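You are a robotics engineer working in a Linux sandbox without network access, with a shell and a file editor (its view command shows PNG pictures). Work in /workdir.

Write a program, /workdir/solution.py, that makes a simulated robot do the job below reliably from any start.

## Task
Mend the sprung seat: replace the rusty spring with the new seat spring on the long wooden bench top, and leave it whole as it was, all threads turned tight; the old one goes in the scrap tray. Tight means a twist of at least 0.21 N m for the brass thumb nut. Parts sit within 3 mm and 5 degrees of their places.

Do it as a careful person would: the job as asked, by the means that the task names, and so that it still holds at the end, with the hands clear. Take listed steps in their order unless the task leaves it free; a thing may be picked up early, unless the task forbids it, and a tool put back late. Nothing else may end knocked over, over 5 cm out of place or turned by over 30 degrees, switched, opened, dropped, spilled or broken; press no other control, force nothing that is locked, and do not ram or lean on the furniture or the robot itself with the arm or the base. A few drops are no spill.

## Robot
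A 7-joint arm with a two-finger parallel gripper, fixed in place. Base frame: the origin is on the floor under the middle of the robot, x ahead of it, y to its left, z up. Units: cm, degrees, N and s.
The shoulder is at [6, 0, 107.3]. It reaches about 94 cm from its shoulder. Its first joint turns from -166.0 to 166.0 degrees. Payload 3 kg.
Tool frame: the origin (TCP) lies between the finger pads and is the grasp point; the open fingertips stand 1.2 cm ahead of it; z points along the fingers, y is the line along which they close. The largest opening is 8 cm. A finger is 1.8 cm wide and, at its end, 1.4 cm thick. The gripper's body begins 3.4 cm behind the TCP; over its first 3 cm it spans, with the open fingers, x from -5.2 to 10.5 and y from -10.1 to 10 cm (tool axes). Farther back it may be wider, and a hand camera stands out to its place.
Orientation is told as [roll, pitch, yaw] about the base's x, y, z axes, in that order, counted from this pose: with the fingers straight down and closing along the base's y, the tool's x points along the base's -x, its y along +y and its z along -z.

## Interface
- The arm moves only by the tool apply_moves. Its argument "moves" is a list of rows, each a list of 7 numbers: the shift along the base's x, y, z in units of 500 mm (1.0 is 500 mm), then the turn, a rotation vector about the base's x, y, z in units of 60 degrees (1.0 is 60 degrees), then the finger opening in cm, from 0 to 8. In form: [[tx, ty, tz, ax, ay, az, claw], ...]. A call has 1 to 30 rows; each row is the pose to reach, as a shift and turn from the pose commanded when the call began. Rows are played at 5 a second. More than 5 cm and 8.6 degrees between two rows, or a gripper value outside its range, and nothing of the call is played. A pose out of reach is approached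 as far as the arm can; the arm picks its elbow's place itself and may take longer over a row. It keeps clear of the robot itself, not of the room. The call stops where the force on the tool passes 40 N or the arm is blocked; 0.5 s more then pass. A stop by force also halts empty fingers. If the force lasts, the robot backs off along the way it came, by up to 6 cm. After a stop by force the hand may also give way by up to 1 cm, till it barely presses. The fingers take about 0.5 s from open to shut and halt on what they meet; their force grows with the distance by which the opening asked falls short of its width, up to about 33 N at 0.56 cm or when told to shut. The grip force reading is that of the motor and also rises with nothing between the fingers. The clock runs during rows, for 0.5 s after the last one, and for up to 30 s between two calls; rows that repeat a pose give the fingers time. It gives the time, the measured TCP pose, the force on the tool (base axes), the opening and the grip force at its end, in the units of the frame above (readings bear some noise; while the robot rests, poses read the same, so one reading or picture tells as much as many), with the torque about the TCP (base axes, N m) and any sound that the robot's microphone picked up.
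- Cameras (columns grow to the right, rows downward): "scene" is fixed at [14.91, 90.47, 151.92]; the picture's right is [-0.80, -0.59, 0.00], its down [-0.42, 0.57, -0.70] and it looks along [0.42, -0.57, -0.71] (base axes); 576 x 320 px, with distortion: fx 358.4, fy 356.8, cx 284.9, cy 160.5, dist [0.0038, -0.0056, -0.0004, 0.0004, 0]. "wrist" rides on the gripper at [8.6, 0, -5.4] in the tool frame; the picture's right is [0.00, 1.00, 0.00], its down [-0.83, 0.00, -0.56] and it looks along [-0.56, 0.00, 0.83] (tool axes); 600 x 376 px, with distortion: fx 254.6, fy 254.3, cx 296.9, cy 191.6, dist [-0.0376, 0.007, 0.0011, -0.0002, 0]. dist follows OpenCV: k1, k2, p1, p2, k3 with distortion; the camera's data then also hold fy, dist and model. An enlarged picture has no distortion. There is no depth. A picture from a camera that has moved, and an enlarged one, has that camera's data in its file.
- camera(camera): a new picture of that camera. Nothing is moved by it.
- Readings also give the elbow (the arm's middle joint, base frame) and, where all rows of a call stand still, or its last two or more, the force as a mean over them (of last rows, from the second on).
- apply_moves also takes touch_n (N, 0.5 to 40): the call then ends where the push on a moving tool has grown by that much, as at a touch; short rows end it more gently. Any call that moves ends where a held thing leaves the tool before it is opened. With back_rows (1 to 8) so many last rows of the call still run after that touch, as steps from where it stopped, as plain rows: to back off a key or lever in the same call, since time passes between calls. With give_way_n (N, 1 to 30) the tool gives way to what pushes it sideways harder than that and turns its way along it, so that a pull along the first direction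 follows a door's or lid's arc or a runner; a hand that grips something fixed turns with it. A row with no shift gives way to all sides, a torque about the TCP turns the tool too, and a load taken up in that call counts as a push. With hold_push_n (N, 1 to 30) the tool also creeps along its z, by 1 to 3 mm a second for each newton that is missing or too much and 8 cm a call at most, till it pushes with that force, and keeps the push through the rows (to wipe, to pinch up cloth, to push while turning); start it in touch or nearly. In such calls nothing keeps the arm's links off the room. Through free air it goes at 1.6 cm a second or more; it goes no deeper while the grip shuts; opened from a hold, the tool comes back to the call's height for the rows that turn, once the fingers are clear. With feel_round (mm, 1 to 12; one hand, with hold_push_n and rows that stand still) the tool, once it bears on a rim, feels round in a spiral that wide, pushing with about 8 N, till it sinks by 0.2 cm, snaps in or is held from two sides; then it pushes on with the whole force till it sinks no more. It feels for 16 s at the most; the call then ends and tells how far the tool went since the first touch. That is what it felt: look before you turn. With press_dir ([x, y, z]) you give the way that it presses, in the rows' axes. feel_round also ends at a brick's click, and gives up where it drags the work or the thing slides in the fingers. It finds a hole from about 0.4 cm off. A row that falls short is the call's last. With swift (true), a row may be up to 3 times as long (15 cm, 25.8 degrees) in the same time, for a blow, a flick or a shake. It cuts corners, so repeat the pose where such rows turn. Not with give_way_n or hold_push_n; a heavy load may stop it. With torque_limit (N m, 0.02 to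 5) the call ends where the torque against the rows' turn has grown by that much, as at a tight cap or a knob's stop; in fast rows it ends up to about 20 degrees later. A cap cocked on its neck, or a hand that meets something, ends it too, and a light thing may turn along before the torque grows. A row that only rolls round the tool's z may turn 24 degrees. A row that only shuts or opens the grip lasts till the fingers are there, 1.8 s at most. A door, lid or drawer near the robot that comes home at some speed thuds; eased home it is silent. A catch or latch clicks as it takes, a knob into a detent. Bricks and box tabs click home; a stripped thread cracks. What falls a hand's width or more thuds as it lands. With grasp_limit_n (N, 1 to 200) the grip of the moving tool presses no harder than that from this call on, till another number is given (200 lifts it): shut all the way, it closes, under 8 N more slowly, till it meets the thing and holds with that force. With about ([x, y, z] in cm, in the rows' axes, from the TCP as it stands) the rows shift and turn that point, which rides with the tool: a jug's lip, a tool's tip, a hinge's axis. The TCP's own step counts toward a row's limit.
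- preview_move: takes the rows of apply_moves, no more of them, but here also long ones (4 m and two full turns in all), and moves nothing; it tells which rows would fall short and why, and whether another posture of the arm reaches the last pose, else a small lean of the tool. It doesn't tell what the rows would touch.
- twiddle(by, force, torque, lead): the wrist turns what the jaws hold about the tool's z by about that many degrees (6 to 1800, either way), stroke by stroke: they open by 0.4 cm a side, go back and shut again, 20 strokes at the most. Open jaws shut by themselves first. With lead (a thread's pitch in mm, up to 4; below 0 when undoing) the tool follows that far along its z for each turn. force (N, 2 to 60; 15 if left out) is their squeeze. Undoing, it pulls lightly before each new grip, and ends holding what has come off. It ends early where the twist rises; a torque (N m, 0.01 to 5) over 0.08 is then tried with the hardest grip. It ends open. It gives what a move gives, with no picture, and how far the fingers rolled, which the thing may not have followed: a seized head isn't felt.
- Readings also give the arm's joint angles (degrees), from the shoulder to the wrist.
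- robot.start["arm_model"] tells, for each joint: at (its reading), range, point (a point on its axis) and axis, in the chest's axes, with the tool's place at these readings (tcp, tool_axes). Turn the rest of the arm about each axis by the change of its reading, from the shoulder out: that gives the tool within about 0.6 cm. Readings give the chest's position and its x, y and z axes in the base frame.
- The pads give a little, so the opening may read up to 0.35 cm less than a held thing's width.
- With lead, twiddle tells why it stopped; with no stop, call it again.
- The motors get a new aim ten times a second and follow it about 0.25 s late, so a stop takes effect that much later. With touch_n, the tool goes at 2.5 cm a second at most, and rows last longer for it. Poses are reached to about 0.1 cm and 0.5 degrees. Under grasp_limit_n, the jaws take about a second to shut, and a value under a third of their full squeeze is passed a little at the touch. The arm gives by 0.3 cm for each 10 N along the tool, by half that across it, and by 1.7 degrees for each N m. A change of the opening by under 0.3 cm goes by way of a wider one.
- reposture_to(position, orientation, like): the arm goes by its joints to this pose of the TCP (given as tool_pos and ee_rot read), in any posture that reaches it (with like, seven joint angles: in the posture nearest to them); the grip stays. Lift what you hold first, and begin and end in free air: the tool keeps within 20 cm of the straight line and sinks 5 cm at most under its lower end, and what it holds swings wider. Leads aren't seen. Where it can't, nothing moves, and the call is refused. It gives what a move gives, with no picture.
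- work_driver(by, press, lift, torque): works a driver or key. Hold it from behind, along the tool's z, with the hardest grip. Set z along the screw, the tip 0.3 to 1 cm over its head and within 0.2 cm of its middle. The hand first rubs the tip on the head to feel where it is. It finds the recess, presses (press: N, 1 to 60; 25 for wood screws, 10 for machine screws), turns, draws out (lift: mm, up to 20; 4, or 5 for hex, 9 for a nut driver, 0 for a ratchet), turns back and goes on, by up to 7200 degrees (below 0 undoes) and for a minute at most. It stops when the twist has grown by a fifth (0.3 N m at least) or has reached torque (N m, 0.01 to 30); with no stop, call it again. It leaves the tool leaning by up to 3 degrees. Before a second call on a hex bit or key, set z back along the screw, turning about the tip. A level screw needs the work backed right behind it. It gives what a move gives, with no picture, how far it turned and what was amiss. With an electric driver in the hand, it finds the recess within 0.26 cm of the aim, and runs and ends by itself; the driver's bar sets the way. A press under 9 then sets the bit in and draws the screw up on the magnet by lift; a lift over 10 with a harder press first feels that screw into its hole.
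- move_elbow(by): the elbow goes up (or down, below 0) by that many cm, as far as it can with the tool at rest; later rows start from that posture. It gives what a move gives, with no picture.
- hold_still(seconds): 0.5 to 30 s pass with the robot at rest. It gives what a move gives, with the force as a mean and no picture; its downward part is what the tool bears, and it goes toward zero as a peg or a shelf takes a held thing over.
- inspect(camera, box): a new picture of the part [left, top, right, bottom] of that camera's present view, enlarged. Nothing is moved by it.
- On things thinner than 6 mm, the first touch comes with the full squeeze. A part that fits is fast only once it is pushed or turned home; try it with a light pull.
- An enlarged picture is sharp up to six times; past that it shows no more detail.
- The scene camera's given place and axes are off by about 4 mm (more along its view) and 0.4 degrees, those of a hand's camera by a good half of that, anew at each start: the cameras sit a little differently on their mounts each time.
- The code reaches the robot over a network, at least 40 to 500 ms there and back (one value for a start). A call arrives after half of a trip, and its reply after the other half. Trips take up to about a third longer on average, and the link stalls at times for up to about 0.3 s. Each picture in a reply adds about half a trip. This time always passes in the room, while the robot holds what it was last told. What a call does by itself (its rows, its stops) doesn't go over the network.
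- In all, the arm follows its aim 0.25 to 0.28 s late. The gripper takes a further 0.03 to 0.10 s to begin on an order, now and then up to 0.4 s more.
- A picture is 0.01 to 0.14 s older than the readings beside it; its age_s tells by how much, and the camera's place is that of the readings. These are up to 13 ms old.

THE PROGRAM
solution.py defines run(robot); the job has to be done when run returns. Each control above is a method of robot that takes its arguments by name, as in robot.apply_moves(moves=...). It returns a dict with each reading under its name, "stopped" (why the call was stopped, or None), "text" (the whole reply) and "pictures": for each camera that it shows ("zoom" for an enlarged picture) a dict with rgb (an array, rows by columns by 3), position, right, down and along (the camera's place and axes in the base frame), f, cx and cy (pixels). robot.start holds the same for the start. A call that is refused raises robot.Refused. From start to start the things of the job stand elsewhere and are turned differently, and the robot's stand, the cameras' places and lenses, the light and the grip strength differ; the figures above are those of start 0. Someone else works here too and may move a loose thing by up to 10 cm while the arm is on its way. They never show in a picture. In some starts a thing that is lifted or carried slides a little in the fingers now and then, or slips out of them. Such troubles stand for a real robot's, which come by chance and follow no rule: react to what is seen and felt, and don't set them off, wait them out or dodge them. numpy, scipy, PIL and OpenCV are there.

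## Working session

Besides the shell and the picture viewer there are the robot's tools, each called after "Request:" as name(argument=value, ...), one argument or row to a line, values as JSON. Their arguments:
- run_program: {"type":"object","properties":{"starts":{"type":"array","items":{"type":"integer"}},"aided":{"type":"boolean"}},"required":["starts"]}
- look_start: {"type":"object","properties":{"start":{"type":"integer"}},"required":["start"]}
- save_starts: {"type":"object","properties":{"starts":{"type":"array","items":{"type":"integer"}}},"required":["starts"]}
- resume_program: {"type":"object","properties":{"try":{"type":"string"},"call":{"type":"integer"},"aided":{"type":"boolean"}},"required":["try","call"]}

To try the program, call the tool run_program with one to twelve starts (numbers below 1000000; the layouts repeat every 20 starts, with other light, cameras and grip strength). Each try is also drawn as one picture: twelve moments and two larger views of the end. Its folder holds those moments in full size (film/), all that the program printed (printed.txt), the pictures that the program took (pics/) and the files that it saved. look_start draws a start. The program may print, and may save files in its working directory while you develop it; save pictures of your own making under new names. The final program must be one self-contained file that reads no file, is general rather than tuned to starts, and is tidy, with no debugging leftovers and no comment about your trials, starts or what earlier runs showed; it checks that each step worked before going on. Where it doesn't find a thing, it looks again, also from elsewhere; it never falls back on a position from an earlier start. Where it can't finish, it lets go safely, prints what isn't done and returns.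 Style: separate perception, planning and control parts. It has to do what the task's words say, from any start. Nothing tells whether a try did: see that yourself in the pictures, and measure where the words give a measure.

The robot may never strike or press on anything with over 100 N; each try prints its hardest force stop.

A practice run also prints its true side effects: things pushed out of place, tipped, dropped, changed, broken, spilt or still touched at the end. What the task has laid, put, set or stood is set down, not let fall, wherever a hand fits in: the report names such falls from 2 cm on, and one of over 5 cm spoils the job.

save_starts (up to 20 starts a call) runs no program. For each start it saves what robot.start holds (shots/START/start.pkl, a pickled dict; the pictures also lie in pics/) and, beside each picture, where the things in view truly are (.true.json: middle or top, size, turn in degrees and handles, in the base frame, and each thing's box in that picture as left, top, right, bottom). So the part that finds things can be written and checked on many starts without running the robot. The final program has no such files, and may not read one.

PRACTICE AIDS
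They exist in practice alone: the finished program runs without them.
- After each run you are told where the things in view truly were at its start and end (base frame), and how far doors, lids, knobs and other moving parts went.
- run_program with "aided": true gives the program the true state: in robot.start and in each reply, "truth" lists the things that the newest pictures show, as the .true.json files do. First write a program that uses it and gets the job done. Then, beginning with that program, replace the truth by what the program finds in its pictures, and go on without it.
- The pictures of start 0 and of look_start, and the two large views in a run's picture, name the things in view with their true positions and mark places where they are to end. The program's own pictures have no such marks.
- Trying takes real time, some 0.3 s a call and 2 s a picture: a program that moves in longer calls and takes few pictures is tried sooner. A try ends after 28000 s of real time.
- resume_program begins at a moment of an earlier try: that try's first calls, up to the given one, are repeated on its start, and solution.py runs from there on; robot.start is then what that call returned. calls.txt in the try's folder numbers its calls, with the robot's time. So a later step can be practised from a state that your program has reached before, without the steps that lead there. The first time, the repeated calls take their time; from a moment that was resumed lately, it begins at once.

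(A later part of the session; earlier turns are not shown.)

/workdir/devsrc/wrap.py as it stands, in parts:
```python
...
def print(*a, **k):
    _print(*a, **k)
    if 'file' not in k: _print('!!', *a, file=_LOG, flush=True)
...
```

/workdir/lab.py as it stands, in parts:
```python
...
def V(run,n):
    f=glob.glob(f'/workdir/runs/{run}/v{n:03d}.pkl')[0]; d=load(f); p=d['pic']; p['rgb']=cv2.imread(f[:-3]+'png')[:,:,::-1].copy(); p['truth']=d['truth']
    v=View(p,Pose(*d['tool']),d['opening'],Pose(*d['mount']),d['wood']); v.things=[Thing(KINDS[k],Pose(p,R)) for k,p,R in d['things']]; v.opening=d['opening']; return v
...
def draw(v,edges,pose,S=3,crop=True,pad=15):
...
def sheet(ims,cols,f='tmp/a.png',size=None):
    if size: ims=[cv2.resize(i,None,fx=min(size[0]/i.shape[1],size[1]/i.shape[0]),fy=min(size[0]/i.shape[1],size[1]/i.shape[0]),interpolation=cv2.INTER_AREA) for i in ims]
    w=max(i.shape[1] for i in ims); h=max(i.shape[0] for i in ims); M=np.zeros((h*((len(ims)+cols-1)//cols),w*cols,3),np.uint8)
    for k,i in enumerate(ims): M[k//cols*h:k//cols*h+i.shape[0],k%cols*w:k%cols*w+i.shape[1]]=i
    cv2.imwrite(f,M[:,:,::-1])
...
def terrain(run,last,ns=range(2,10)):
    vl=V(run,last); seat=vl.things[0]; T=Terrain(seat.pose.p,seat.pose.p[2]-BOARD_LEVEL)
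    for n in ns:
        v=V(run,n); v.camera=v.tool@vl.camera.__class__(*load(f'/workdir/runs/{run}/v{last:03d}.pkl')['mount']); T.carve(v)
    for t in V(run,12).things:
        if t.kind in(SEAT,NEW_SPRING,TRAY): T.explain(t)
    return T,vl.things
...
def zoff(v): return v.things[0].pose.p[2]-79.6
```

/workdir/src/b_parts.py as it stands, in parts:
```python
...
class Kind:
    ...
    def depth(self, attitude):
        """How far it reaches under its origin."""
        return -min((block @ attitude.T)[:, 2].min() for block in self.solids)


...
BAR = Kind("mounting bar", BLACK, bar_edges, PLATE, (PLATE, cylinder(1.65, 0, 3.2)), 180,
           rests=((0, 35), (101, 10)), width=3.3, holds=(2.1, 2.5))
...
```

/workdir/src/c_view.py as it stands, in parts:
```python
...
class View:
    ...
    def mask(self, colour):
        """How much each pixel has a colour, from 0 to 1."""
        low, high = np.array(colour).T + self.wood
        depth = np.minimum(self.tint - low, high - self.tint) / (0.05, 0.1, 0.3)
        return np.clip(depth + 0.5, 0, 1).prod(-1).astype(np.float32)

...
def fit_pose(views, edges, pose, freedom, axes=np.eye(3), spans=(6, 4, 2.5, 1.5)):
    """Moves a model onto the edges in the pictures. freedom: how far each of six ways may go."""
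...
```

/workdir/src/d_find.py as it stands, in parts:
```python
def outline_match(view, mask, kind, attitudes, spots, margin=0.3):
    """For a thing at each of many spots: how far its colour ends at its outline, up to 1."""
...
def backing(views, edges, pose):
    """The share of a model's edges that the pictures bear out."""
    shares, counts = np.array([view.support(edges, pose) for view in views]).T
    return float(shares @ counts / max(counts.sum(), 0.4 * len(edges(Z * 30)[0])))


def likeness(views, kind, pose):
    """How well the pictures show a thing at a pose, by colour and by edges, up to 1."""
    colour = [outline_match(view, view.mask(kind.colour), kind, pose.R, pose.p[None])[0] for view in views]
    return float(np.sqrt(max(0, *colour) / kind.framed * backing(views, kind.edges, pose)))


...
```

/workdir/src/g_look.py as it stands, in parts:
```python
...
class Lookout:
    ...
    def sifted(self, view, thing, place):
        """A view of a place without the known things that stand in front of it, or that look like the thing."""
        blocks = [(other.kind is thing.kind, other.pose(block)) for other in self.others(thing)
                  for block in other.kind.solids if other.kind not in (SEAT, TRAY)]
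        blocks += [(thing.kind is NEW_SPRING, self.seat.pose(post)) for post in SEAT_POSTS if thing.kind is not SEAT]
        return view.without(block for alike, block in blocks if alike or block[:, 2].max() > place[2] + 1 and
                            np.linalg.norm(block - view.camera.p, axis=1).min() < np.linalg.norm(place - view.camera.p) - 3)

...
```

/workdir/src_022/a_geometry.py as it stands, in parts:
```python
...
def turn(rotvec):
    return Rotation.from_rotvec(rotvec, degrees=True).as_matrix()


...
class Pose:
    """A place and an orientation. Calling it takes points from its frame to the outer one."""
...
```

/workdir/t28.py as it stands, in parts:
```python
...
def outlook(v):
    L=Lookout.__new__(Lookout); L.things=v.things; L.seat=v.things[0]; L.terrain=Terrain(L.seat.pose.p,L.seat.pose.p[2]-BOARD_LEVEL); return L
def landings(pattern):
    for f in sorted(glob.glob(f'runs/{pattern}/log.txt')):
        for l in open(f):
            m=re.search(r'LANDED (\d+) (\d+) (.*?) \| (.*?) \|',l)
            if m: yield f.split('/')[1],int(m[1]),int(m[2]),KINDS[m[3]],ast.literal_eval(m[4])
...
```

```bash
cd /workdir; cat src/g_look.py
```

```text
# ======================================================================================
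# Looking about: where the things are
# ======================================================================================

SURE = 0.55         # the likeness from which a thing counts as seen
LIKELY = 0.42       # and from which it is worth a closer look


class Lookout:
    """Takes the hand camera round, and keeps what is known of the bench."""

    def __init__(self, arm):
        self.arm = arm
        self.mount = arm.tool.inverse() @ camera_pose(arm.robot.start["pictures"]["wrist"])
        self.wood = self.terrain = self.seat = None
        self.things = []

    def others(self, thing):
        return [other for other in self.things if other is not thing]

    def ground(self, without=None, margin=1.0):
        return self.terrain.ground(self.others(without), margin)

    def support(self, thing):
        """The ground on which a thing may rest: the bench, and the bigger things."""
        bigger = [other for other in self.things if other.kind.length > thing.kind.length]
        return self.terrain.ground(bigger, clutter=False)

    def on_seat(self, x, level):
        return self.seat.pose @ Pose((x, 0, level))

    def view(self):
        return View(self.arm.picture(), self.arm.tool, self.arm.opening, self.mount, self.wood)

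    def go(self, tool):
        """Takes the empty hand to a pose, well over everything on the way."""
        path = route(self.ground(margin=1.5), self.arm.aim, tool, hand_points(self.arm.claw), 2.5)
        self.arm.travel([*path, stance(tool)], BRISK)

    def look_at(self, target, distance, side=0.0, lean=0.0):
        """A view of a target, as a list: empty where the arm can't get one."""
        tool = viewpoint(self.ground(margin=1.5), self.mount, target, distance, side, lean)
        if tool is None:
            return []
        self.go(tool)
        return [self.view()]

    def sweep(self):
        """Views from high up, across all that the arm reaches."""
        for away, side in product((42, 58), (15, 45, -15, 75, -45)):
            tool = aimed(SHOULDER + turn(Z * side) @ X * away + Z * 6, side)
            here = stance(self.arm.aim)
            self.arm.travel([here + np.eye(6)[2] * max(0, tool.p[2] - here[2]), stance(tool)], BRISK)
            yield self.view()

    def survey(self):
        """Finds the seat, learns from it how the camera sits on the hand, and maps the bench."""
        self.arm.open(8.0)
        for first in self.sweep():
            pose = spot_seat(first)
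            if pose is not None:
                break
        else:
            raise Failure("the seat wasn't found")
        pose = Pose(pose.p, turn(Z * wrap(pose.yaw, bearing(pose.p) - 90, 180)))
        self.wood, self.seat = first.wood, Thing(SEAT, pose)
        self.bar = Thing(BAR, self.on_seat(0, BAR_LEVEL))
        self.things = [self.seat, self.bar]
        self.terrain = Terrain(pose.p, pose.p[2] - BOARD_LEVEL)
        views = []
        for distance, side, lean in ((30, 0, 0), (21, -20, 20), (21, -75, 0), (20, -15, 0), (21, 60, 0), (24, 150, 0)):
            views += self.look_at(pose(Z * 3), distance, side, lean)
        self.mount, pose = fit_mount(views, self.mount, whole_seat_edges, pose)
        if backing(views, whole_seat_edges, pose) < 0.55:
            raise Mishap("the views of the seat don't agree")
        self.seat.pose, self.bar.pose = pose, pose @ Pose(Z * BAR_LEVEL)
        self.nuts = [Thing(NUT, self.on_seat(x, NUT_LEVEL)) for x in (-STUD_X, STUD_X)]
        self.rusty = Thing(RUSTY_SPRING, pose)
        self.things += [*self.nuts, self.rusty]
        self.terrain = Terrain(pose.p, pose.p[2] - BOARD_LEVEL)
        for x in (-26, 26):
            views += self.look_at(pose((x, -6, -BOARD_LEVEL)), 40)
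        for view in views:
            self.terrain.carve(view)
        self.terrain.explain(self.seat)
        self.spring, self.tray = (self.discover(kind, views[-2:]) for kind in (NEW_SPRING, TRAY))

    def discover(self, kind, views):
        thing = Thing(kind, self.seat.pose)
        if not self.pursue(thing, views, 55):
            self.hunt(thing, fallen=False)
        self.things.append(thing)
        self.terrain.explain(thing)
        return thing

    def sifted(self, view, thing, place):
        """A view of a place without the known things that stand in front of it, or that look like the thing."""
        blocks = [(other.kind is thing.kind, other.pose(block)) for other in self.others(thing)
                  for block in other.kind.solids if other.kind not in (SEAT, TRAY)]
        blocks += [(thing.kind is NEW_SPRING, self.seat.pose(post)) for post in SEAT_POSTS if thing.kind is not SEAT]
        return view.without(block for alike, block in blocks if alike or block[:, 2].max() > place[2] + 1 and
                            np.linalg.norm(block - view.camera.p, axis=1).min() < np.linalg.norm(place - view.camera.p) - 3)

    def homes(self, thing):
        """The free places on the seat where a thing of its kind slips over a stud or the boss."""
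        places = {NUT: [(x, NUT_LEVEL + THREAD_LENGTH) for x in (-STUD_X, STUD_X)], BAR: [(0, BAR_LEVEL)],
                  NEW_SPRING: [(0, 0)], RUSTY_SPRING: [(0, 0)]}.get(thing.kind, [])
        poses = [self.on_seat(*place) for place in places]
        return [pose for pose in poses if all(spacing(other.pose.p, pose.p) > 1 for other in self.others(thing)
                                              if other.kind.body is thing.kind.body)]

    def landing(self, thing, pose):
        """Where a thing most likely comes to rest when it falls from a pose."""
        below = Pose(at_height(pose.p, self.support(thing)(pose.p)), swing(pose.axis, Z) @ pose.R)
        return next((home for home in self.homes(thing) if spacing(home.p, pose.p) < 0.7), below)

    def confirm(self, thing, views, pose=None):
        """Whether views show a thing at or very near a pose (else its last); notes where exactly."""
        if not views:
            return False
        fit = refine(views, thing.kind, pose or thing.pose)
        seen = likeness(views, thing.kind, fit) > SURE
        if seen:
            thing.pose = fit
        return seen

    def candidates(self, thing, view, near, radius, fallen):
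        """The poses at which a view may show a thing, each with its likeness."""
        kind, view = thing.kind, view.without(self.decoys(thing))
        poses = search(view, kind, self.support(thing), near, radius, fallen) + self.homes(thing)
        return [(likeness([view], kind, pose), pose) for pose in poses]

    def pursue(self, thing, views, radius, fallen=False):
        """Searches views for a thing, and takes a closer look at what may be it."""
        kind = thing.kind
        found = [(*entry, view) for view in views for entry in self.candidates(thing, view, thing.middle, radius, fallen)]
        for score, pose, view in sorted(found, key=lambda entry: -entry[0])[:3]:
            for closer in self.look_at(pose(kind.middle), self.near(kind)) if score > LIKELY else []:
                again = self.candidates(thing, closer, pose(kind.middle), 3, fallen)
                again.append((likeness([closer], kind, refine([closer], kind, pose)), pose))
                if self.confirm(thing, [closer], max(again, key=lambda entry: entry[0])[1]) and \
                        backing([view], kind.edges, refine([view], kind, thing.pose)) > 0.3:
                    return True
        return False

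    def hunt(self, thing, fallen):
        """Searches round a thing's last place from several sides, then the whole bench."""
        last = at_height(thing.middle, self.terrain.bench + 3)
        for distance, side in ((30, 0), (30, 80), (32, -80), (34, 160)):
            if self.pursue(thing, self.look_at(last, distance, side), 22, fallen):
                return
        if not any(self.pursue(thing, [view], 65, fallen) for view in self.sweep()):
            raise Failure(f"the {thing.kind.name} wasn't found")

    @staticmethod
    def near(kind):
        """The distance for a close look."""
        return 16 + 0.3 * kind.length

    def locate(self, thing):
        """Finds a loose thing, which may have been moved or have fallen."""
        if not self.confirm(thing, self.look_at(thing.middle, self.near(thing.kind))):
            self.hunt(thing, fallen=thing is not self.tray)

    def seat_in_place(self, view):
        views = [view.without(thing.pose(block) for thing in self.others(self.seat) for block in thing.kind.solids)]
        pose = self.seat.pose
        fit = refine(views, SEAT, pose)
        return backing(views, board_edges, fit) > 0.45 and spacing(fit.p, pose.p) < 0.25 and abs(wrap(fit.yaw - pose.yaw)) < 1

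    def locate_seat(self):
        """Makes sure of the seat's place; what stands on it moves with it."""
        before = self.seat.pose
        views = self.look_at(before(Z * 3), 24)
        if views and self.seat_in_place(views[0]):
            return
        riders = [thing for thing in self.others(self.seat)
                  if np.all(np.abs(before.inverse()(thing.middle)[:2]) < (15, 10))]
        if not self.confirm(self.seat, views):
            self.hunt(self.seat, fallen=False)
        views = [view for side in (-60, 0, 60) for view in self.look_at(self.seat.pose(Z * 3), 22, side)]
        fit = refine(views, SEAT, self.seat.pose)
        self.seat.pose = Pose(fit.p, turn(Z * wrap(fit.yaw, before.yaw, 180)))
        for thing in riders:
            thing.pose = self.seat.pose @ before.inverse() @ thing.pose
```

```bash
cd /workdir; cat src/h_job.py; cat build.sh devsrc/wrap.py devsrc/scen1.py
```

```text
# ======================================================================================
# The job
# ======================================================================================

ATTEMPTS = 6
CLEARANCE = 1.6         # under a carried thing, which may slide down in the fingers
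STROKE = 280.0          # degrees that the wrist turns a nut in one grip
SEATED_TWIST = 0.15     # the twist at which a nut has met the bar
TIGHT_TWIST = 0.25      # the 0.21 N m that count as tight, and the sensor's noise
FIRM_TWIST = 0.31       # the twist to stop at, if the fingers don't slip before


class Hand:
    """Picks things up, carries them and sets them down."""

    def __init__(self, arm, lookout):
        self.arm, self.lookout = arm, lookout
        self.thing = None       # what is held,
        self.held = None        # its pose in the tool frame,
        self.first = None       # the same when it was gripped, and what the camera made of it then,
        self.seen = None        # and what the camera makes of it now, if it finds it

    def pick_up(self, thing):
        arm, lookout, kind = self.arm, self.lookout, thing.kind
        lookout.locate(thing)
        ways = grips(thing, lookout.ground(thing)) or grips(thing, lookout.ground(thing, 0.5))
        if not ways:
            raise Mishap("there is no room to grip it")
        tool, held = ways[0]
        arm.claw = kind.width + OPEN_BY
        planned = thing.pose = tool @ held
        lookout.go(tool.shifted(-APPROACH * tool.axis))
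        if not lookout.confirm(thing, [lookout.view()]) or spacing(thing.pose.p, planned.p) > 0.6:
            raise Mishap("it is no longer where it was")
        tool = tool.shifted(thing.pose.p - planned.p)
        if not arm.feel_to(tool, SLOW):
            raise Mishap("the hand met something on its way in")
        arm.grip(kind.width)
        self.take(thing)

    def take(self, thing):
        """Notes how a thing sits in the fingers, while it still rests on its support."""
        view = self.lookout.view()
        self.thing = thing
        self.held = view.tool.inverse() @ refine([view], thing.kind, thing.pose, spans=(8, 5, 3, 2))
        self.seen, backed = see_in_hand(view, thing.kind, self.held)
        self.first = (self.held, self.seen, backed)

    def check_grip(self):
        """Notes any slide of the thing in the fingers."""
        view, kind = self.lookout.view(), self.thing.kind
        held, first, clearly = self.first
        seen, backed = see_in_hand(view, kind, self.seen or first, tilts=(0,))
        if backed < 0.8 * clearly:
            self.arm.rest()
            seen, backed = see_in_hand(view, kind, self.seen or first, tilts=np.arange(-42, 43, 6))
        self.seen = seen if backed > 0.35 else None
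        if self.seen:
            self.held = slide(view, kind, first, seen) @ held

    def way_to(self, tool, clearance):
        kind, ground = self.thing.kind, self.lookout.ground(self.thing)
        return route(ground, self.arm.aim, tool, hand_points(kind.width), clearance, self.held(kind.bulk))

    def carry(self, tool):
        """Lifts the held thing and takes it, low and feeling its way, to just over a tool pose."""
        if not self.arm.feel_to(tool_pose(self.way_to(tool, CLEARANCE)[0]), SLOW, TUG):
            raise Mishap("it doesn't come up")
        for higher in (0, 1.5, 3, 5):
            self.check_grip()
            if self.arm.follow(self.way_to(tool, CLEARANCE + higher), STEADY, touch_n=BRUSH):
                return
        raise Mishap("it met something on the way")

    def height_over(self, goal):
        """How far the held thing's lowest point is over where it will be at its goal."""
        pose, kind = self.arm.tool @ self.held, self.thing.kind
        return pose.p[2] - kind.depth(pose.R) - goal.p[2] + kind.depth(goal.R)

    def lower(self, goal):
        """Lowers the held thing till it bears. Tells how high over its goal it is."""
        arm = self.arm
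        if arm.feel_to(arm.aim.shifted(-Z * (self.height_over(goal) + 0.8)), CREEP):
            raise Mishap("it met nothing where it was to be set down")
        self.check_grip()
        return self.height_over(goal)

    def let_go(self):
        """Opens the fingers and draws the hand back."""
        arm = self.arm
        if self.thing is not None:
            pose, kind = arm.tool @ self.held, self.thing.kind
            self.thing.pose, self.thing = self.lookout.landing(self.thing, pose), None
            arm.open(kind.width + OPEN_BY)
        elif arm.claw == 0:
            arm.open(min(8.0, arm.opening + OPEN_BY))
        arm.move(arm.aim.shifted(-APPROACH * arm.aim.axis), STEADY)

    def set_down(self, goal, tool):
        """Sets the held thing down on level ground, and checks that it stands there."""
        thing = self.thing
        self.carry(tool)
        self.check_grip()
        if self.lower(goal) > 0.6:
            raise Mishap("it bears on something")
        self.let_go()
        pose = thing.pose
        thing.pose = Pose(at_height(pose.p, goal.p[2]), swing(pose.axis, goal.axis) @ pose.R)
        if not self.lookout.confirm(thing, [self.lookout.view()]):
            self.lookout.locate(thing)

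    def park(self):
        """Sets the held thing down on the bare bench."""
        lookout, thing = self.lookout, self.thing
        room = lookout.terrain.room(lookout.others(thing))
        spots = parking_spots(thing.kind, room, lookout.terrain.bench, self.arm.tool, lookout.seat.pose)
        self.set_down(*parking(thing.kind, self.held, spots, lookout.ground(thing), self.arm.aim))

    def fit(self, goal, rim_height):
        """Puts the held thing onto its studs or boss. False where the grip doesn't allow it."""
        arm, lookout, thing = self.arm, self.lookout, self.thing
        ground = lookout.ground(thing)
        tool = placing(thing.kind, self.held, goal, ground, arm.aim)
        if tool is None or tool.tilt < 155:
            return False
        self.carry(tool)
        for attempt in range(4):
            self.check_grip()
            tool = placing(thing.kind, self.held, goal, ground, arm.aim)
            if tool is None or not self.seen:
                return False
            arm.settle(tool.shifted(Z * (rim_height + 0.5)))
            high = self.lower(goal)
            if high > 0.35:
                arm.feel_for_hole()
                self.check_grip()
                high = self.height_over(goal)
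            if abs(high) < 0.35 and spacing((arm.tool @ self.held).p, goal.p) < 0.5:
                self.let_go()
                thing.pose = Pose(goal.p, swing(thing.pose.axis, Z) @ thing.pose.R)
                return True
            arm.move(arm.aim.shifted(Z * (rim_height + 0.7 - high)), SLOW)
        return False


class Job:
    def __init__(self, robot):
        self.arm = Arm(robot)
        self.lookout = Lookout(self.arm)
        self.hand = Hand(self.arm, self.lookout)

    def steps(self):
        lookout = self.lookout
        return [
            ("find the parts", lookout.survey),
            ("take the first nut off", lambda: self.take_off(lookout.nuts[0], -STUD_X)),
            ("take the second nut off", lambda: self.take_off(lookout.nuts[1], STUD_X)),
            ("lift the bar off", lambda: self.put_aside(lookout.bar)),
            ("put the rusty spring in the scrap tray", self.scrap),
            ("fit the new spring", lambda: self.put_on(lookout.spring, 0, 0, BOSS_TOP)),
            ("put the bar back", lambda: self.put_on(lookout.bar, 0, BAR_LEVEL, STUD_TOP - BAR_LEVEL)),
            ("screw the first nut on", lambda: self.screw_on(lookout.nuts[0], -STUD_X)),
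            ("screw the second nut on", lambda: self.screw_on(lookout.nuts[1], STUD_X)),
            ("tighten the first nut", lambda: self.tighten(-STUD_X)),
            ("tighten the second nut", lambda: self.tighten(STUD_X)),
            ("check the work", self.check),
        ]

    def do(self, name, step):
        for _ in range(ATTEMPTS):
            try:
                return step()
            except Mishap as mishap:
                print(f"{name}: {mishap}")
                self.recover()
        raise Failure("it went wrong again and again")

    def recover(self):
        """Gets the hand empty and clear, setting down what it still holds."""
        if self.hand.thing is not None and self.arm.gripped:
            with suppress(Mishap):
                self.hand.park()
                return
        with suppress(Mishap):
            if self.hand.thing is not None and self.arm.gripped:
                self.arm.feel_to(self.arm.aim.shifted(-Z * 20), SLOW)
        with suppress(Mishap):
            self.hand.let_go()

    def put_aside(self, thing):
        """Takes a thing off the seat, unless it lies on the bench already."""
        if self.hand.thing is not thing:
            self.lookout.locate(thing)
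            if thing.pose.p[2] < self.lookout.terrain.bench + 0.3 and thing.pose.tilt < 10:
                return
            self.hand.pick_up(thing)
        self.hand.park()
        if thing.pose.tilt > 10:
            raise Mishap("it doesn't stand upright")

    def put_on(self, thing, x, level, rim_height):
        lookout = self.lookout
        lookout.locate_seat()
        self.hand.pick_up(thing)
        if not self.hand.fit(lookout.on_seat(x, level), rim_height):
            raise Mishap("it can't be put on from this grip")
        lookout.locate_seat()
        lookout.locate(thing)
        if np.linalg.norm(thing.pose.p - lookout.on_seat(x, level).p) > 0.28 or thing.pose.tilt > 4:
            raise Mishap("it doesn't sit in its place")

    def scrap(self):
        lookout, hand, rusty = self.lookout, self.hand, self.lookout.rusty
        lookout.locate(lookout.tray)
        hand.pick_up(rusty)
        goal = lookout.tray.pose @ Pose(Z * TRAY_FLOOR)
        tool = placing(rusty.kind, hand.held, goal, lookout.ground(rusty), self.arm.aim)
        if tool is None:
            raise Mishap("it can't be set in the tray from this grip")
        hand.set_down(goal, tool)
        if not self.scrapped():
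            raise Mishap("it isn't in the tray")

    def scrapped(self):
        lookout = self.lookout
        lookout.locate(lookout.tray)
        lookout.locate(lookout.rusty)
        return np.all(np.abs(lookout.tray.pose.inverse()(lookout.rusty.middle)) < (5, 4, 3.5))

    def grip_nut(self, x, risen, roll, arrive=False):
        """Takes a fresh grip on the nut of a stud, with the wrist at a roll."""
        arm = self.arm
        place = self.lookout.on_seat(x, NUT_LEVEL + risen + NUT.grip).p
        yaw = bearing(place) + roll
        if arrive:
            arm.claw = NUT.width + OPEN_BY
            self.lookout.go(aimed(place + Z * APPROACH, 0))
            if not arm.feel_to(aimed(place, 0), SLOW):
                raise Mishap("the hand met something on its way to the nut")
        else:
            arm.open(NUT.width + 1.3)
        arm.roll(yaw - stance(arm.aim)[5], place, 22)
        if spacing(arm.tool.p, place) > 0.08:
            arm.settle(aimed(place, yaw))
        arm.grip(NUT.width)
        return place

    def take_off(self, nut, x):
        """Unscrews a nut, if it is still on its stud, and puts it aside."""
        arm, lookout = self.arm, self.lookout
        lookout.locate_seat()
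        if spacing(nut.pose.p, lookout.on_seat(x, 0).p) < 0.5:
            for stroke in range(14):
                risen = min(nut.pose.p[2] - lookout.on_seat(x, NUT_LEVEL).p[2], THREAD_LENGTH)
                place = self.grip_nut(x, risen, ROLL_RANGE[0] + 5, arrive=stroke == 0)
                rise = min(STROKE / 360 * THREAD_PITCH, THREAD_LENGTH - risen)
                arm.roll(STROKE, place + Z * rise, 22)
                nut.pose = lookout.on_seat(x, NUT_LEVEL + risen + rise)
                if risen + rise > THREAD_LENGTH - 0.01 and self.comes_off(nut, x):
                    break
            else:
                raise Failure("the nut doesn't come off")
        self.put_aside(nut)

    def comes_off(self, nut, x):
        """Tries the nut with a light pull, and keeps it in hand if it is free."""
        arm = self.arm
        self.grip_nut(x, THREAD_LENGTH, -bearing(nut.pose.p))
        self.hand.take(nut)
        if arm.feel_to(arm.aim.shifted(Z * 0.6), CREEP):
            return True
        self.hand.thing = None
        return False

    def screw_on(self, nut, x):
        arm, lookout = self.arm, self.lookout
        lookout.locate_seat()
        if spacing(nut.pose.p, lookout.on_seat(x, 0).p) > 0.5:
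            self.put_on(nut, x, NUT_LEVEL + THREAD_LENGTH, STUD_TOP - NUT_LEVEL - THREAD_LENGTH)
        for stroke in range(14):
            risen = max(nut.pose.p[2] - lookout.on_seat(x, NUT_LEVEL).p[2], 0)
            place = self.grip_nut(x, risen, ROLL_RANGE[1] - 5, arrive=stroke == 0)
            sink = min(STROKE / 360 * THREAD_PITCH, risen)
            nut.pose = lookout.on_seat(x, NUT_LEVEL + risen - sink)
            pace = 22 if risen > 2 * THREAD_PITCH else 10
            if not arm.roll(-STROKE, place - Z * sink, pace, torque_limit=SEATED_TWIST):
                break
        self.hand.let_go()
        views = [view for side in (-50, 30) for view in lookout.look_at(nut.middle, 16, side, 15)]
        nut.pose = fit_pose(views, nut_edges, nut.pose, (0.1, 0.1, 0.5, 0, 0, 0))
        if nut.pose.p[2] > lookout.on_seat(x, NUT_LEVEL).p[2] + 0.15:
            raise Mishap("the nut isn't down on the bar")

    def tighten(self, x):
        """Turns a nut in small steps till it stands the twist with the wrist at rest."""
        arm = self.arm
        self.lookout.locate_seat()
        for stroke in range(6):
            place, twists = self.grip_nut(x, 0, 20, arrive=stroke == 0), []
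            while len(twists) < 16 and max(twists, default=0) < FIRM_TWIST:
                arm.roll(-3, place, 3)
                twists.append(arm.twist)
            if max(twists) > TIGHT_TWIST:
                return self.hand.let_go()
        raise Mishap("the nut doesn't get tight")

    def check(self):
        lookout = self.lookout
        if not self.scrapped():
            self.scrap()
        lookout.locate_seat()
        views = lookout.look_at(lookout.seat.pose(Z * 3), 30)
        if backing(views, whole_seat_edges, lookout.seat.pose) < 0.5:
            raise Failure("the seat doesn't look whole")


def run(robot):
    job = Job(robot)
    steps = job.steps()
    for done, (name, step) in enumerate(steps):
        try:
            job.do(name, step)
        except (Failure, robot.Refused) as failure:
            with suppress(Failure, robot.Refused):
                job.recover()
            print(f"Stopped: {failure}. Not done: {'; '.join(name for name, _ in steps[done:])}.")
            return
    print("The seat is mended.")
#!/bin/bash
cd /workdir; cat src/*.py > solution.py; [ "$1" = final ] || cat devsrc/wrap.py >> solution.py; python -m py_compile solution.py && wc -l solution.py


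# ---- development log ----
import pickle as _pk, traceback as _tb, sys as _sys
np.set_printoptions(precision=2, suppress=True, linewidth=200)
_S = dict(n=0, truth={}, arm=None, clock=0, pics=True)
_LOG = open('log.txt', 'w')
_print = print
def print(*a, **k):
    _print(*a, **k)
    if 'file' not in k: _print('!!', *a, file=_LOG, flush=True)
def _log(*a):
    print(f"{_S['clock']:6.1f}", *a, file=_LOG, flush=True)
def _tr(name, near):
    c = [t for t in _S['truth'].get('last') or [] if t['name'] == name.replace('new ', '')]
    if not c: return None
    return min(c, key=lambda t: np.linalg.norm(np.array(t.get('centre', t.get('top'))) - near))
def _cmp(kind, pose):
    mid = pose(Z * {'mounting bar': 1.6, 'sprung seat': 0.75, 'scrap tray': .4}.get(kind.name, kind.middle[2]))
    t = _tr(kind.name, mid)
    if t is None: return f"at{mid} tilt{pose.tilt:.0f}"
    return f"at{mid} tilt{pose.tilt:.0f}/{t.get('tilt')} err{mid - t.get('centre', t.get('top'))}" + (f" dyaw{wrap(pose.yaw - t['yaw'], 0, 180):.1f}" if kind.period else '')
def _wrap(cls, name, after):
    old = getattr(cls, name)
    def new(self, *a, **k):
        r = old(self, *a, **k); after(self, r, *a, **k); return r
    setattr(cls, name, new)
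class _Robot:
    def __init__(s, r): s.r = r; s.start = r.start; s.Refused = r.Refused
    def __getattr__(s, n):
        f = getattr(s.r, n)
        def g(**k):
            r = f(**k)
            if 'clock' in r: _S['clock'] = r['clock']
            if n == 'camera': _S['truth']['last'] = r.get('truth')
            if n == 'apply_moves':
                o = {a: b for a, b in k.items() if a != 'moves'}
                if _S.get('step', '').startswith('tighten') and len(k['moves']) == 3 and abs(k['moves'][-1][5]) > .01:
                    _S.setdefault('tw', []).append(r['ft_torque'][2])
                if r['stopped'] or 'short' in r['text']:
                    _log('  move', o, r['tool_pos'], r['ee_rot'], 'F', r['force'], 'T', r['ft_torque'][2], 'op', r['opening'], (r['stopped'] or r['text'][-200:])[11:70].replace('\n', ' '))
                if 'sound' in r['text'] or 'hear' in r['text']:
                    _log('  SOUND', [l for l in r['text'].split('\n') if 'sound' in l or 'hear' in l])
            return r
        return g
def _saveview(self, v):
    _S['n'] += 1; n = _S['n']
    cv2.imwrite(f'v{n:03d}.png', v.picture['rgb'][:, :, ::-1])
    p = {k: x for k, x in v.picture.items() if k != 'rgb'}
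    _pk.dump(dict(pic=p, tool=(v.tool.p, v.tool.R), opening=self.arm.opening, mount=(self.mount.p, self.mount.R), wood=v.wood,
                  truth=_S['truth'].get('last'), things=[(t.kind.name, t.pose.p, t.pose.R) for t in self.things]), open(f'v{n:03d}.pkl', 'wb'))
_wrap(Lookout, 'view', _saveview)
_old_like = likeness
def likeness(views, kind, pose):
    r = _old_like(views, kind, pose); _S['like'] = r; return r
_wrap(Lookout, 'confirm', lambda s, r, thing, views, pose=None: _log(f"v{_S['n']} confirm", thing.kind.name, r, f"{_S.get('like', 0):.2f}" if views else 'NOVIEW', _cmp(thing.kind, thing.pose) if r else ''))
_wrap(Lookout, 'survey', lambda s, r: _log('survey seat', s.seat.pose.p, round(s.seat.pose.yaw, 1)))
_wrap(Lookout, 'seat_in_place', lambda s, r, v: r or _log(f"v{_S['n']} SEAT NOT IN PLACE", refine([v], SEAT, s.seat.pose).p - s.seat.pose.p, backing([v], board_edges, refine([v], SEAT, s.seat.pose))))
_old_see = see_in_hand
def see_in_hand(view, kind, expected, tilts=()):
    r = _old_see(view, kind, expected, tilts); _S['see'] = (r[0].p - expected.p, rotvec(r[0].R @ expected.R.T)[1].round(), round(r[1], 2), len(tilts) > 1); return r
_wrap(Hand, 'take', lambda s, r, t: _log(f"v{_S['n']} take", t.kind.name, 'held', s.held.p, 'op', s.arm.opening, 'stance', stance(s.arm.tool)[3:].round(), 'free', *_S['see'], _cmp(t.kind, s.arm.tool @ s.held)))
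_wrap(Hand, 'check_grip', lambda s, r: _log(f"v{_S['n']} grip", *_S['see'], _cmp(s.thing.kind, s.arm.tool @ s.held)))
_wrap(Hand, 'lower', lambda s, r, goal: _log('lowered', round(r, 2), 'off', (s.arm.tool @ s.held).p - goal.p))
_old_do = Job.do
def _do(self, name, step):
    _log('==', name); _S['step'] = name; r = _old_do(self, name, step)
    if _S.get('tw'): _log('twists', _S.pop('tw'))
    return r
Job.do = _do
_run = run
def run(robot):
    try:
        _run(_Robot(robot))
    except Exception:
        print(_tb.format_exc())
    _log('end')


# ---- practice scenario: let go in mid-carry, and take views of how things land ----
class _Dropped(Exception): pass
def _carry(self, tool):
    arm, kind = self.arm, self.thing.kind
    arm.feel_to(tool_pose(self.way_to(tool, CLEARANCE)[0]), SLOW, TUG)
    path = self.way_to(tool, CLEARANCE)
    g = self.lookout.terrain.ground(self.lookout.others(self.thing), 0.0)
    foot = kind.bulk[kind.bulk[:, 2] == 0]
    rough = np.array([np.ptp(g((tool_pose(v) @ self.held)(foot))) > 0.6 for v in path])
    rough[:2] = False
    i = _S['rng'].choice(np.flatnonzero(rough)) if rough.any() else 20
    _log('DROP', kind.name, 'rough share', rough.mean().round(2), 'at', i)
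    arm.follow(path[:i], STEADY, touch_n=BRUSH)
    way = unit(path[i][:3] - path[i - 1][:3])
    arm.gripped = None; arm.claw = kind.width + 0.4
    arm.play([np.append(way * 0.4 * k, [0, 0, 0]) for k in (1, 2, 3)])
    raise _Dropped
Hand.carry = _carry
def _scenario(robot):
    job = Job(robot); L = job.lookout; H = job.hand
    _S['rng'] = np.random.default_rng(int(abs(robot.start['pictures']['wrist']['f']) * 1000))
    L.survey()
    steps = job.steps()
    for name, step in steps[1:6]:
        _log('==', name)
        try:
            step()
        except _Dropped:
            thing = H.thing; H.let_go(); kind = thing.kind
            L.look_at(at_height(thing.middle, L.terrain.bench + 3), 30); n = _S['n']
            c = [t for t in _S['truth']['last'] if t['name'] == kind.name.replace('new ', '')]
            c = [t for t in c if not any(o is not thing and o.kind is kind and np.linalg.norm(o.middle - t['centre']) < 1 for o in L.things)
                 and not (kind is NEW_SPRING and any(spacing(L.on_seat(x, 0).p, t['centre']) < .6 for x in (-STUD_X, STUD_X)))]
            if not c: _log('LOST', kind.name); continue
            t = min(c, key=lambda t: spacing(t['centre'], thing.middle)); m = np.array(t['centre'])
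            for side, lean in ((0, 0), (-75, 0), (75, 0), (150, 0), (0, 20)):
                L.look_at(m + _S['rng'].normal(size=3) * .7, L.near(kind), side, lean)
            _log('LANDED', n, _S['n'], kind.name, '|', t, '| seat frame', L.seat.pose.inverse()(m))
            thing.pose = Pose(m - Z * (1.6 if kind is BAR else kind.middle[2]), turn(Z * t['yaw']))
        except Failure as e:
            _log('FAILED', e)
            with suppress(Failure): H.let_go()
_run = _scenario
```

```bash
cd /workdir; cat lab.py t28.py lg.sh ed.py; ls; ls runs | tail -30
```

```text
import pickle,glob,sys,time
def build(files): return ''.join(open(f).read() for f in files)
exec(build(sorted(glob.glob('/workdir/src/*.py'))))
def load(f): return pickle.load(open(f,'rb'))
def toolpose(r): return Pose(r['tool_pos'],Rotation.from_euler('xyz',r['ee_rot'],degrees=True).as_matrix()@FINGERS_DOWN)
KINDS={k.name:k for k in(NUT,NEW_SPRING,RUSTY_SPRING,BAR,TRAY,SEAT)}
def V(run,n):
    f=glob.glob(f'/workdir/runs/{run}/v{n:03d}.pkl')[0]; d=load(f); p=d['pic']; p['rgb']=cv2.imread(f[:-3]+'png')[:,:,::-1].copy(); p['truth']=d['truth']
    v=View(p,Pose(*d['tool']),d['opening'],Pose(*d['mount']),d['wood']); v.things=[Thing(KINDS[k],Pose(p,R)) for k,p,R in d['things']]; v.opening=d['opening']; return v
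def truth(v,kind,near=None):
    c=[t for t in v.picture['truth'] or [] if t['name']==kind.name.replace('new ','')]
    if not c: return None
    near=v.tool.p if near is None else near
    t=min(c,key=lambda t:np.linalg.norm(np.array(t.get('centre',t.get('top')))-near))
    m=np.array(t.get('centre',t.get('top'))); dz={'mounting bar':1.6,'sprung seat':.8,'scrap tray':.4 if 'top' in t else 1.2}.get(kind.name,kind.middle[2])
    return Pose(m-Z*dz,turn(Z*t['yaw']))
def draw(v,edges,pose,S=3,crop=True,pad=15):
    im=cv2.resize(v.picture['rgb'],None,fx=S,fy=S,interpolation=cv2.INTER_CUBIC)
    pts,n,found,w=v.trace(edges,pose,2); uv=v.project(pose(pts))
    for a,b,k in zip(uv,found,w):
        cv2.circle(im,tuple(int(q) for q in np.round((a+.5)*S-.5)),1+S//4,(0,255,255) if k>.5 and np.linalg.norm(a-b)<1.2 else (255,0,255),-1)
    cs,_=cv2.findContours(cv2.resize((1-v.clear).astype(np.uint8),None,fx=S,fy=S,interpolation=0),cv2.RETR_LIST,cv2.CHAIN_APPROX_NONE); cv2.drawContours(im,cs,-1,(255,0,0),1)
    if crop and len(uv):
        lo=np.maximum((uv.min(0)-pad)*S,0).astype(int); hi=((uv.max(0)+pad)*S).astype(int); im=im[lo[1]:hi[1],lo[0]:hi[0]]
    return im
def sheet(ims,cols,f='tmp/a.png',size=None):
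    if size: ims=[cv2.resize(i,None,fx=min(size[0]/i.shape[1],size[1]/i.shape[0]),fy=min(size[0]/i.shape[1],size[1]/i.shape[0]),interpolation=cv2.INTER_AREA) for i in ims]
    w=max(i.shape[1] for i in ims); h=max(i.shape[0] for i in ims); M=np.zeros((h*((len(ims)+cols-1)//cols),w*cols,3),np.uint8)
    for k,i in enumerate(ims): M[k//cols*h:k//cols*h+i.shape[0],k%cols*w:k%cols*w+i.shape[1]]=i
    cv2.imwrite(f,M[:,:,::-1])
np.set_printoptions(precision=2,suppress=True,linewidth=170)
def terrain(run,last,ns=range(2,10)):
    vl=V(run,last); seat=vl.things[0]; T=Terrain(seat.pose.p,seat.pose.p[2]-BOARD_LEVEL)
    for n in ns:
        v=V(run,n); v.camera=v.tool@vl.camera.__class__(*load(f'/workdir/runs/{run}/v{last:03d}.pkl')['mount']); T.carve(v)
    for t in V(run,12).things:
        if t.kind in(SEAT,NEW_SPRING,TRAY): T.explain(t)
    return T,vl.things
def tmap(T,things,margin=0):
    h=T.ground(things,margin)(T.cells)-T.bench
    im=cv2.applyColorMap(np.clip(h*12,0,255).astype(np.uint8),cv2.COLORMAP_TURBO)[:,:,::-1].copy(); im[(h<=0)&(T.clutter>0)]=90; im[(h<=0)&(T.clutter<=0)]=255
    return cv2.resize(im[::-1,::-1],None,fx=2,fy=2,interpolation=0)
import re,os
def entries(pattern,words):
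    for f in sorted(glob.glob(f'/workdir/runs/{pattern}/log.txt')):
        run=f.split('/')[-2]; last=None
        for l in open(f):
            m=re.match(r'\s*[\d.]+ v(\d+) (take|grip|confirm) (.*)',l)
            if not m: continue
            k=[k for k in KINDS.values() if m[3].startswith(k.name)]
            if m[2]=='take': last=k[0]
            if m[2] in words: yield run,int(m[1]),m[2],k[0] if k else last,l
def zoff(v): return v.things[0].pose.p[2]-79.6
# general finder on dropped things
from lab import *
import ast
def outlook(v):
    L=Lookout.__new__(Lookout); L.things=v.things; L.seat=v.things[0]; L.terrain=Terrain(L.seat.pose.p,L.seat.pose.p[2]-BOARD_LEVEL); return L
def landings(pattern):
    for f in sorted(glob.glob(f'runs/{pattern}/log.txt')):
        for l in open(f):
            m=re.search(r'LANDED (\d+) (\d+) (.*?) \| (.*?) \|',l)
            if m: yield f.split('/')[1],int(m[1]),int(m[2]),KINDS[m[3]],ast.literal_eval(m[4])
def who(v,k):
    mine=[t for t in v.things if t.kind is k]
    return mine[0] if k is not NUT else None
if __name__=='__main__':
  ims=[]; rng=np.random.default_rng(1)
  for run,a,b,k,t in landings('023_*'):
    if len(sys.argv)>1 and sys.argv[1] not in k.name: continue
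    vs=[V(run,n) for n in range(a+1,a+4)]; v=vs[0]; L=outlook(v); c=np.array(t['centre'])+Z*zoff(v)
    mine=[x for x in v.things if x.kind is k]; me=mine[0 if k is not NUT or a<21 else 1]
    near=c+rng.normal(size=3)*(1,1,1.5); vv=[L.sifted(x,me,near) for x in vs]
    t0=time.time(); ps=tumbled(vv,k,near); dt=time.time()-t0
    ps+=[refine(vv,k,resting(k,p,L.support(me))) for p in ps]
    sc=[likeness(vv,k,p)+.04*(i>=len(ps)/2) for i,p in enumerate(ps)]; i=int(np.argmax(sc)); p=ps[i]
    mid=p(Z*1.6) if k is BAR else p(k.middle); tt=min(t['tilt'],180-t['tilt']) if k.reversible else t['tilt']
    other=max([s for s,q in zip(sc,ps) if angle(q.axis,p.axis)>25 and not(k.reversible and angle(q.axis,p.axis)>155)],default=0)
    bad=np.linalg.norm(mid-c)>.4 or abs(p.tilt-tt)>6
    print(run[4:],a,k.name[:9],f"tilt {tt} found {p.tilt:.0f} err {np.linalg.norm(mid-c):.2f} like {sc[i]:.2f} other {other:.2f} {'rest' if i>=len(ps)/2 else 'free'} {dt:.1f}s",'BAD' if bad else '')
    if bad: ims+=[draw(x,k.edges,p,2,pad=30) for x in vv]
  if ims: sheet([i for i in ims if i.size][:18],6,size=(250,220))
#!/bin/bash
sed -E "s/the force on the tool changed.*/touch/; s/the torque grew.*/torque/; s/'//g; s/brass thumb //; s/  +/ /g; s/\[ /[/g; s/ False at/ at/; s/confirm/cf/" $1/log.txt | sed -n "${2:-1},${3:-400}p" | cut -c1-210
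def sub(f,a,b):
    f='/workdir/src/'+f if '/' not in f else f
    s=open(f).read(); assert s.count(a)==1,(f,a,s.count(a)); open(f,'w').write(s.replace(a,b))
def between(f,a,b,new):
    f='/workdir/src/'+f if '/' not in f else f
    s=open(f).read(); i=s.index(a); j=s.index(b,i) if b else len(s); open(f,'w').write(s[:i]+new+s[j:])
__pycache__
build.sh
dev.py
devsrc
ed.py
geo.py
lab.py
lg.sh
mont.py
pics
runs
shots
show.sh
solution.py
src
src_022
src_old
start0
t1.py
t10.py
t11.py
t12.py
t13.py
t14.py
t15.py
t16.py
t17.py
t18.py
t19.py
t2.py
t20.py
t21.py
t22.py
t23.py
t24.py
t25.py
t26.py
t27.py
t28.py
t3.py
t4.py
t5.py
t6.py
t7.py
t8.py
t9.py
tmp
021_start41
021_start42
021_start43
021_start44
021_start45
021_start48
022_start14
022_start29
022_start33
022_start35
022_start56
022_start60
022_start61
022_start62
022_start64
022_start65
022_start68
022_start70
023_start80
023_start81
023_start82
023_start83
023_start84
023_start85
023_start86
023_start87
023_start88
023_start89
023_start91
023_start92
```

```bash
cd /workdir; python t28.py bar
```

```text
start80 32 mounting  tilt 0 found 0 err 0.05 like 0.93 other 0.88 rest 1.3s 
start81 32 mounting  tilt 36 found 145 err 2.73 like 0.93 other 0.93 free 1.1s BAD
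start82 32 mounting  tilt 101 found 94 err 2.66 like 0.30 other 0.29 free 1.1s BAD
start83 34 mounting  tilt 0 found 0 err 0.03 like 0.87 other 0.82 rest 1.1s 
start85 32 mounting  tilt 5 found 5 err 0.02 like 0.92 other 0.89 free 1.1s 
start86 32 mounting  tilt 101 found 101 err 1.75 like 0.29 other 0.27 free 1.1s BAD
start87 32 mounting  tilt 5 found 5 err 0.05 like 0.87 other 0.85 free 1.1s 
start88 37 mounting  tilt 101 found 147 err 0.83 like 0.27 other 0.26 free 1.1s BAD
start89 32 mounting  tilt 101 found 100 err 2.15 like 0.33 other 0.29 free 1.1s BAD
start91 32 mounting  tilt 102 found 115 err 7.17 like 0.35 other 0.34 free 1.1s BAD
start92 32 mounting  tilt 38 found 38 err 0.05 like 0.92 other 0.91 free 1.1s 
```

View /workdir/tmp/a.png

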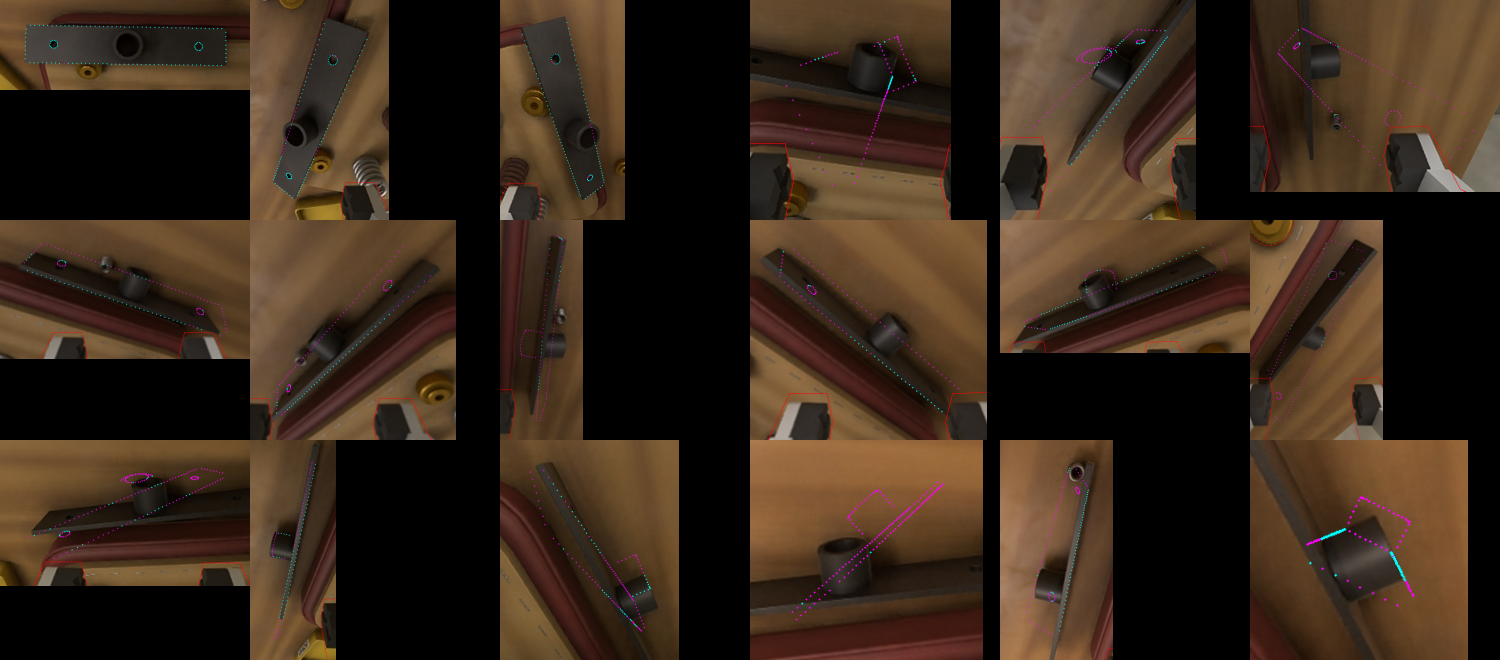

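```bash
cd /workdir; cat > t29.py <<'E'
from t28 import *
ims=[]
for run,a,b,k,t in landings('023_*'):
    if k is not BAR or t['tilt']<20: continue
    vs=[V(run,n) for n in range(a,a+4)]; v=vs[0]; L=outlook(v); c=np.array(t['centre'])+Z*zoff(v)
    me=[x for x in v.things if x.kind is k][0]; vv=[L.sifted(x,me,c) for x in vs]
    ps=[Pose(c,turn(Z*t['yaw'])@turn(X*s*t['tilt']))@Pose(-Z*1.6) for s in(-1,1)]
    ps=[fit_pose(vv[1:],k.edges,p,(.3,.3,.3,3,3,3)) for p in ps]
    p=max(ps,key=lambda p:backing(vv[1:],k.edges,p))
    print(run,t['tilt'],round(p.tilt),'back',[round(backing([x],k.edges,p),2) for x in vv],'col',[round(float(outline_match(x,x.mask(k.colour),k,p.R,p.p[None])[0]),2) for x in vv],'like',round(likeness(vv[1:],k,p),2), 'height', round(p.p[2]-k.depth(p.R)-L.terrain.bench,2))
    if t['tilt']>90:
      for x in vv[:2]:
        ims+=[draw(x,k.edges,p,1,crop=False),np.repeat((x.mask(k.colour)*255).astype(np.uint8)[...,None],3,2)]
sheet(ims[:16],4,size=(400,250))
E
python t29.py
```

```text
023_start81 36 36 back [0.86, 0.89, 0.81, 0.86] col [1.0, 1.0, 0.86, 0.92] like 0.93 height 4.6
023_start82 101 101 back [0.51, 0.79, 0.75, 0.84] col [0.28, 0.15, 0.29, 0.19] like 0.48 height -0.05
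023_start86 101 101 back [0.69, 0.82, 0.79, 0.83] col [0.17, 0.05, 0.16, -0.14] like 0.36 height -0.1
023_start88 101 101 back [0.38, 0.63, 0.78, 0.96] col [0.12, 0.16, 0.16, -0.04] like 0.35 height -0.0
023_start89 101 101 back [0.82, 0.77, 0.82, 0.63] col [0.2, 0.11, 0.2, 0.01] like 0.38 height -0.05
023_start91 102 102 back [0.84, 0.76, 0.72, 0.73] col [0.25, 0.09, 0.18, 0.17] like 0.36 height 0.02
023_start92 38 38 back [0.92, 0.95, 0.85, 0.75] col [1.0, 0.99, 1.0, 1.0] like 0.92 height 4.57
```

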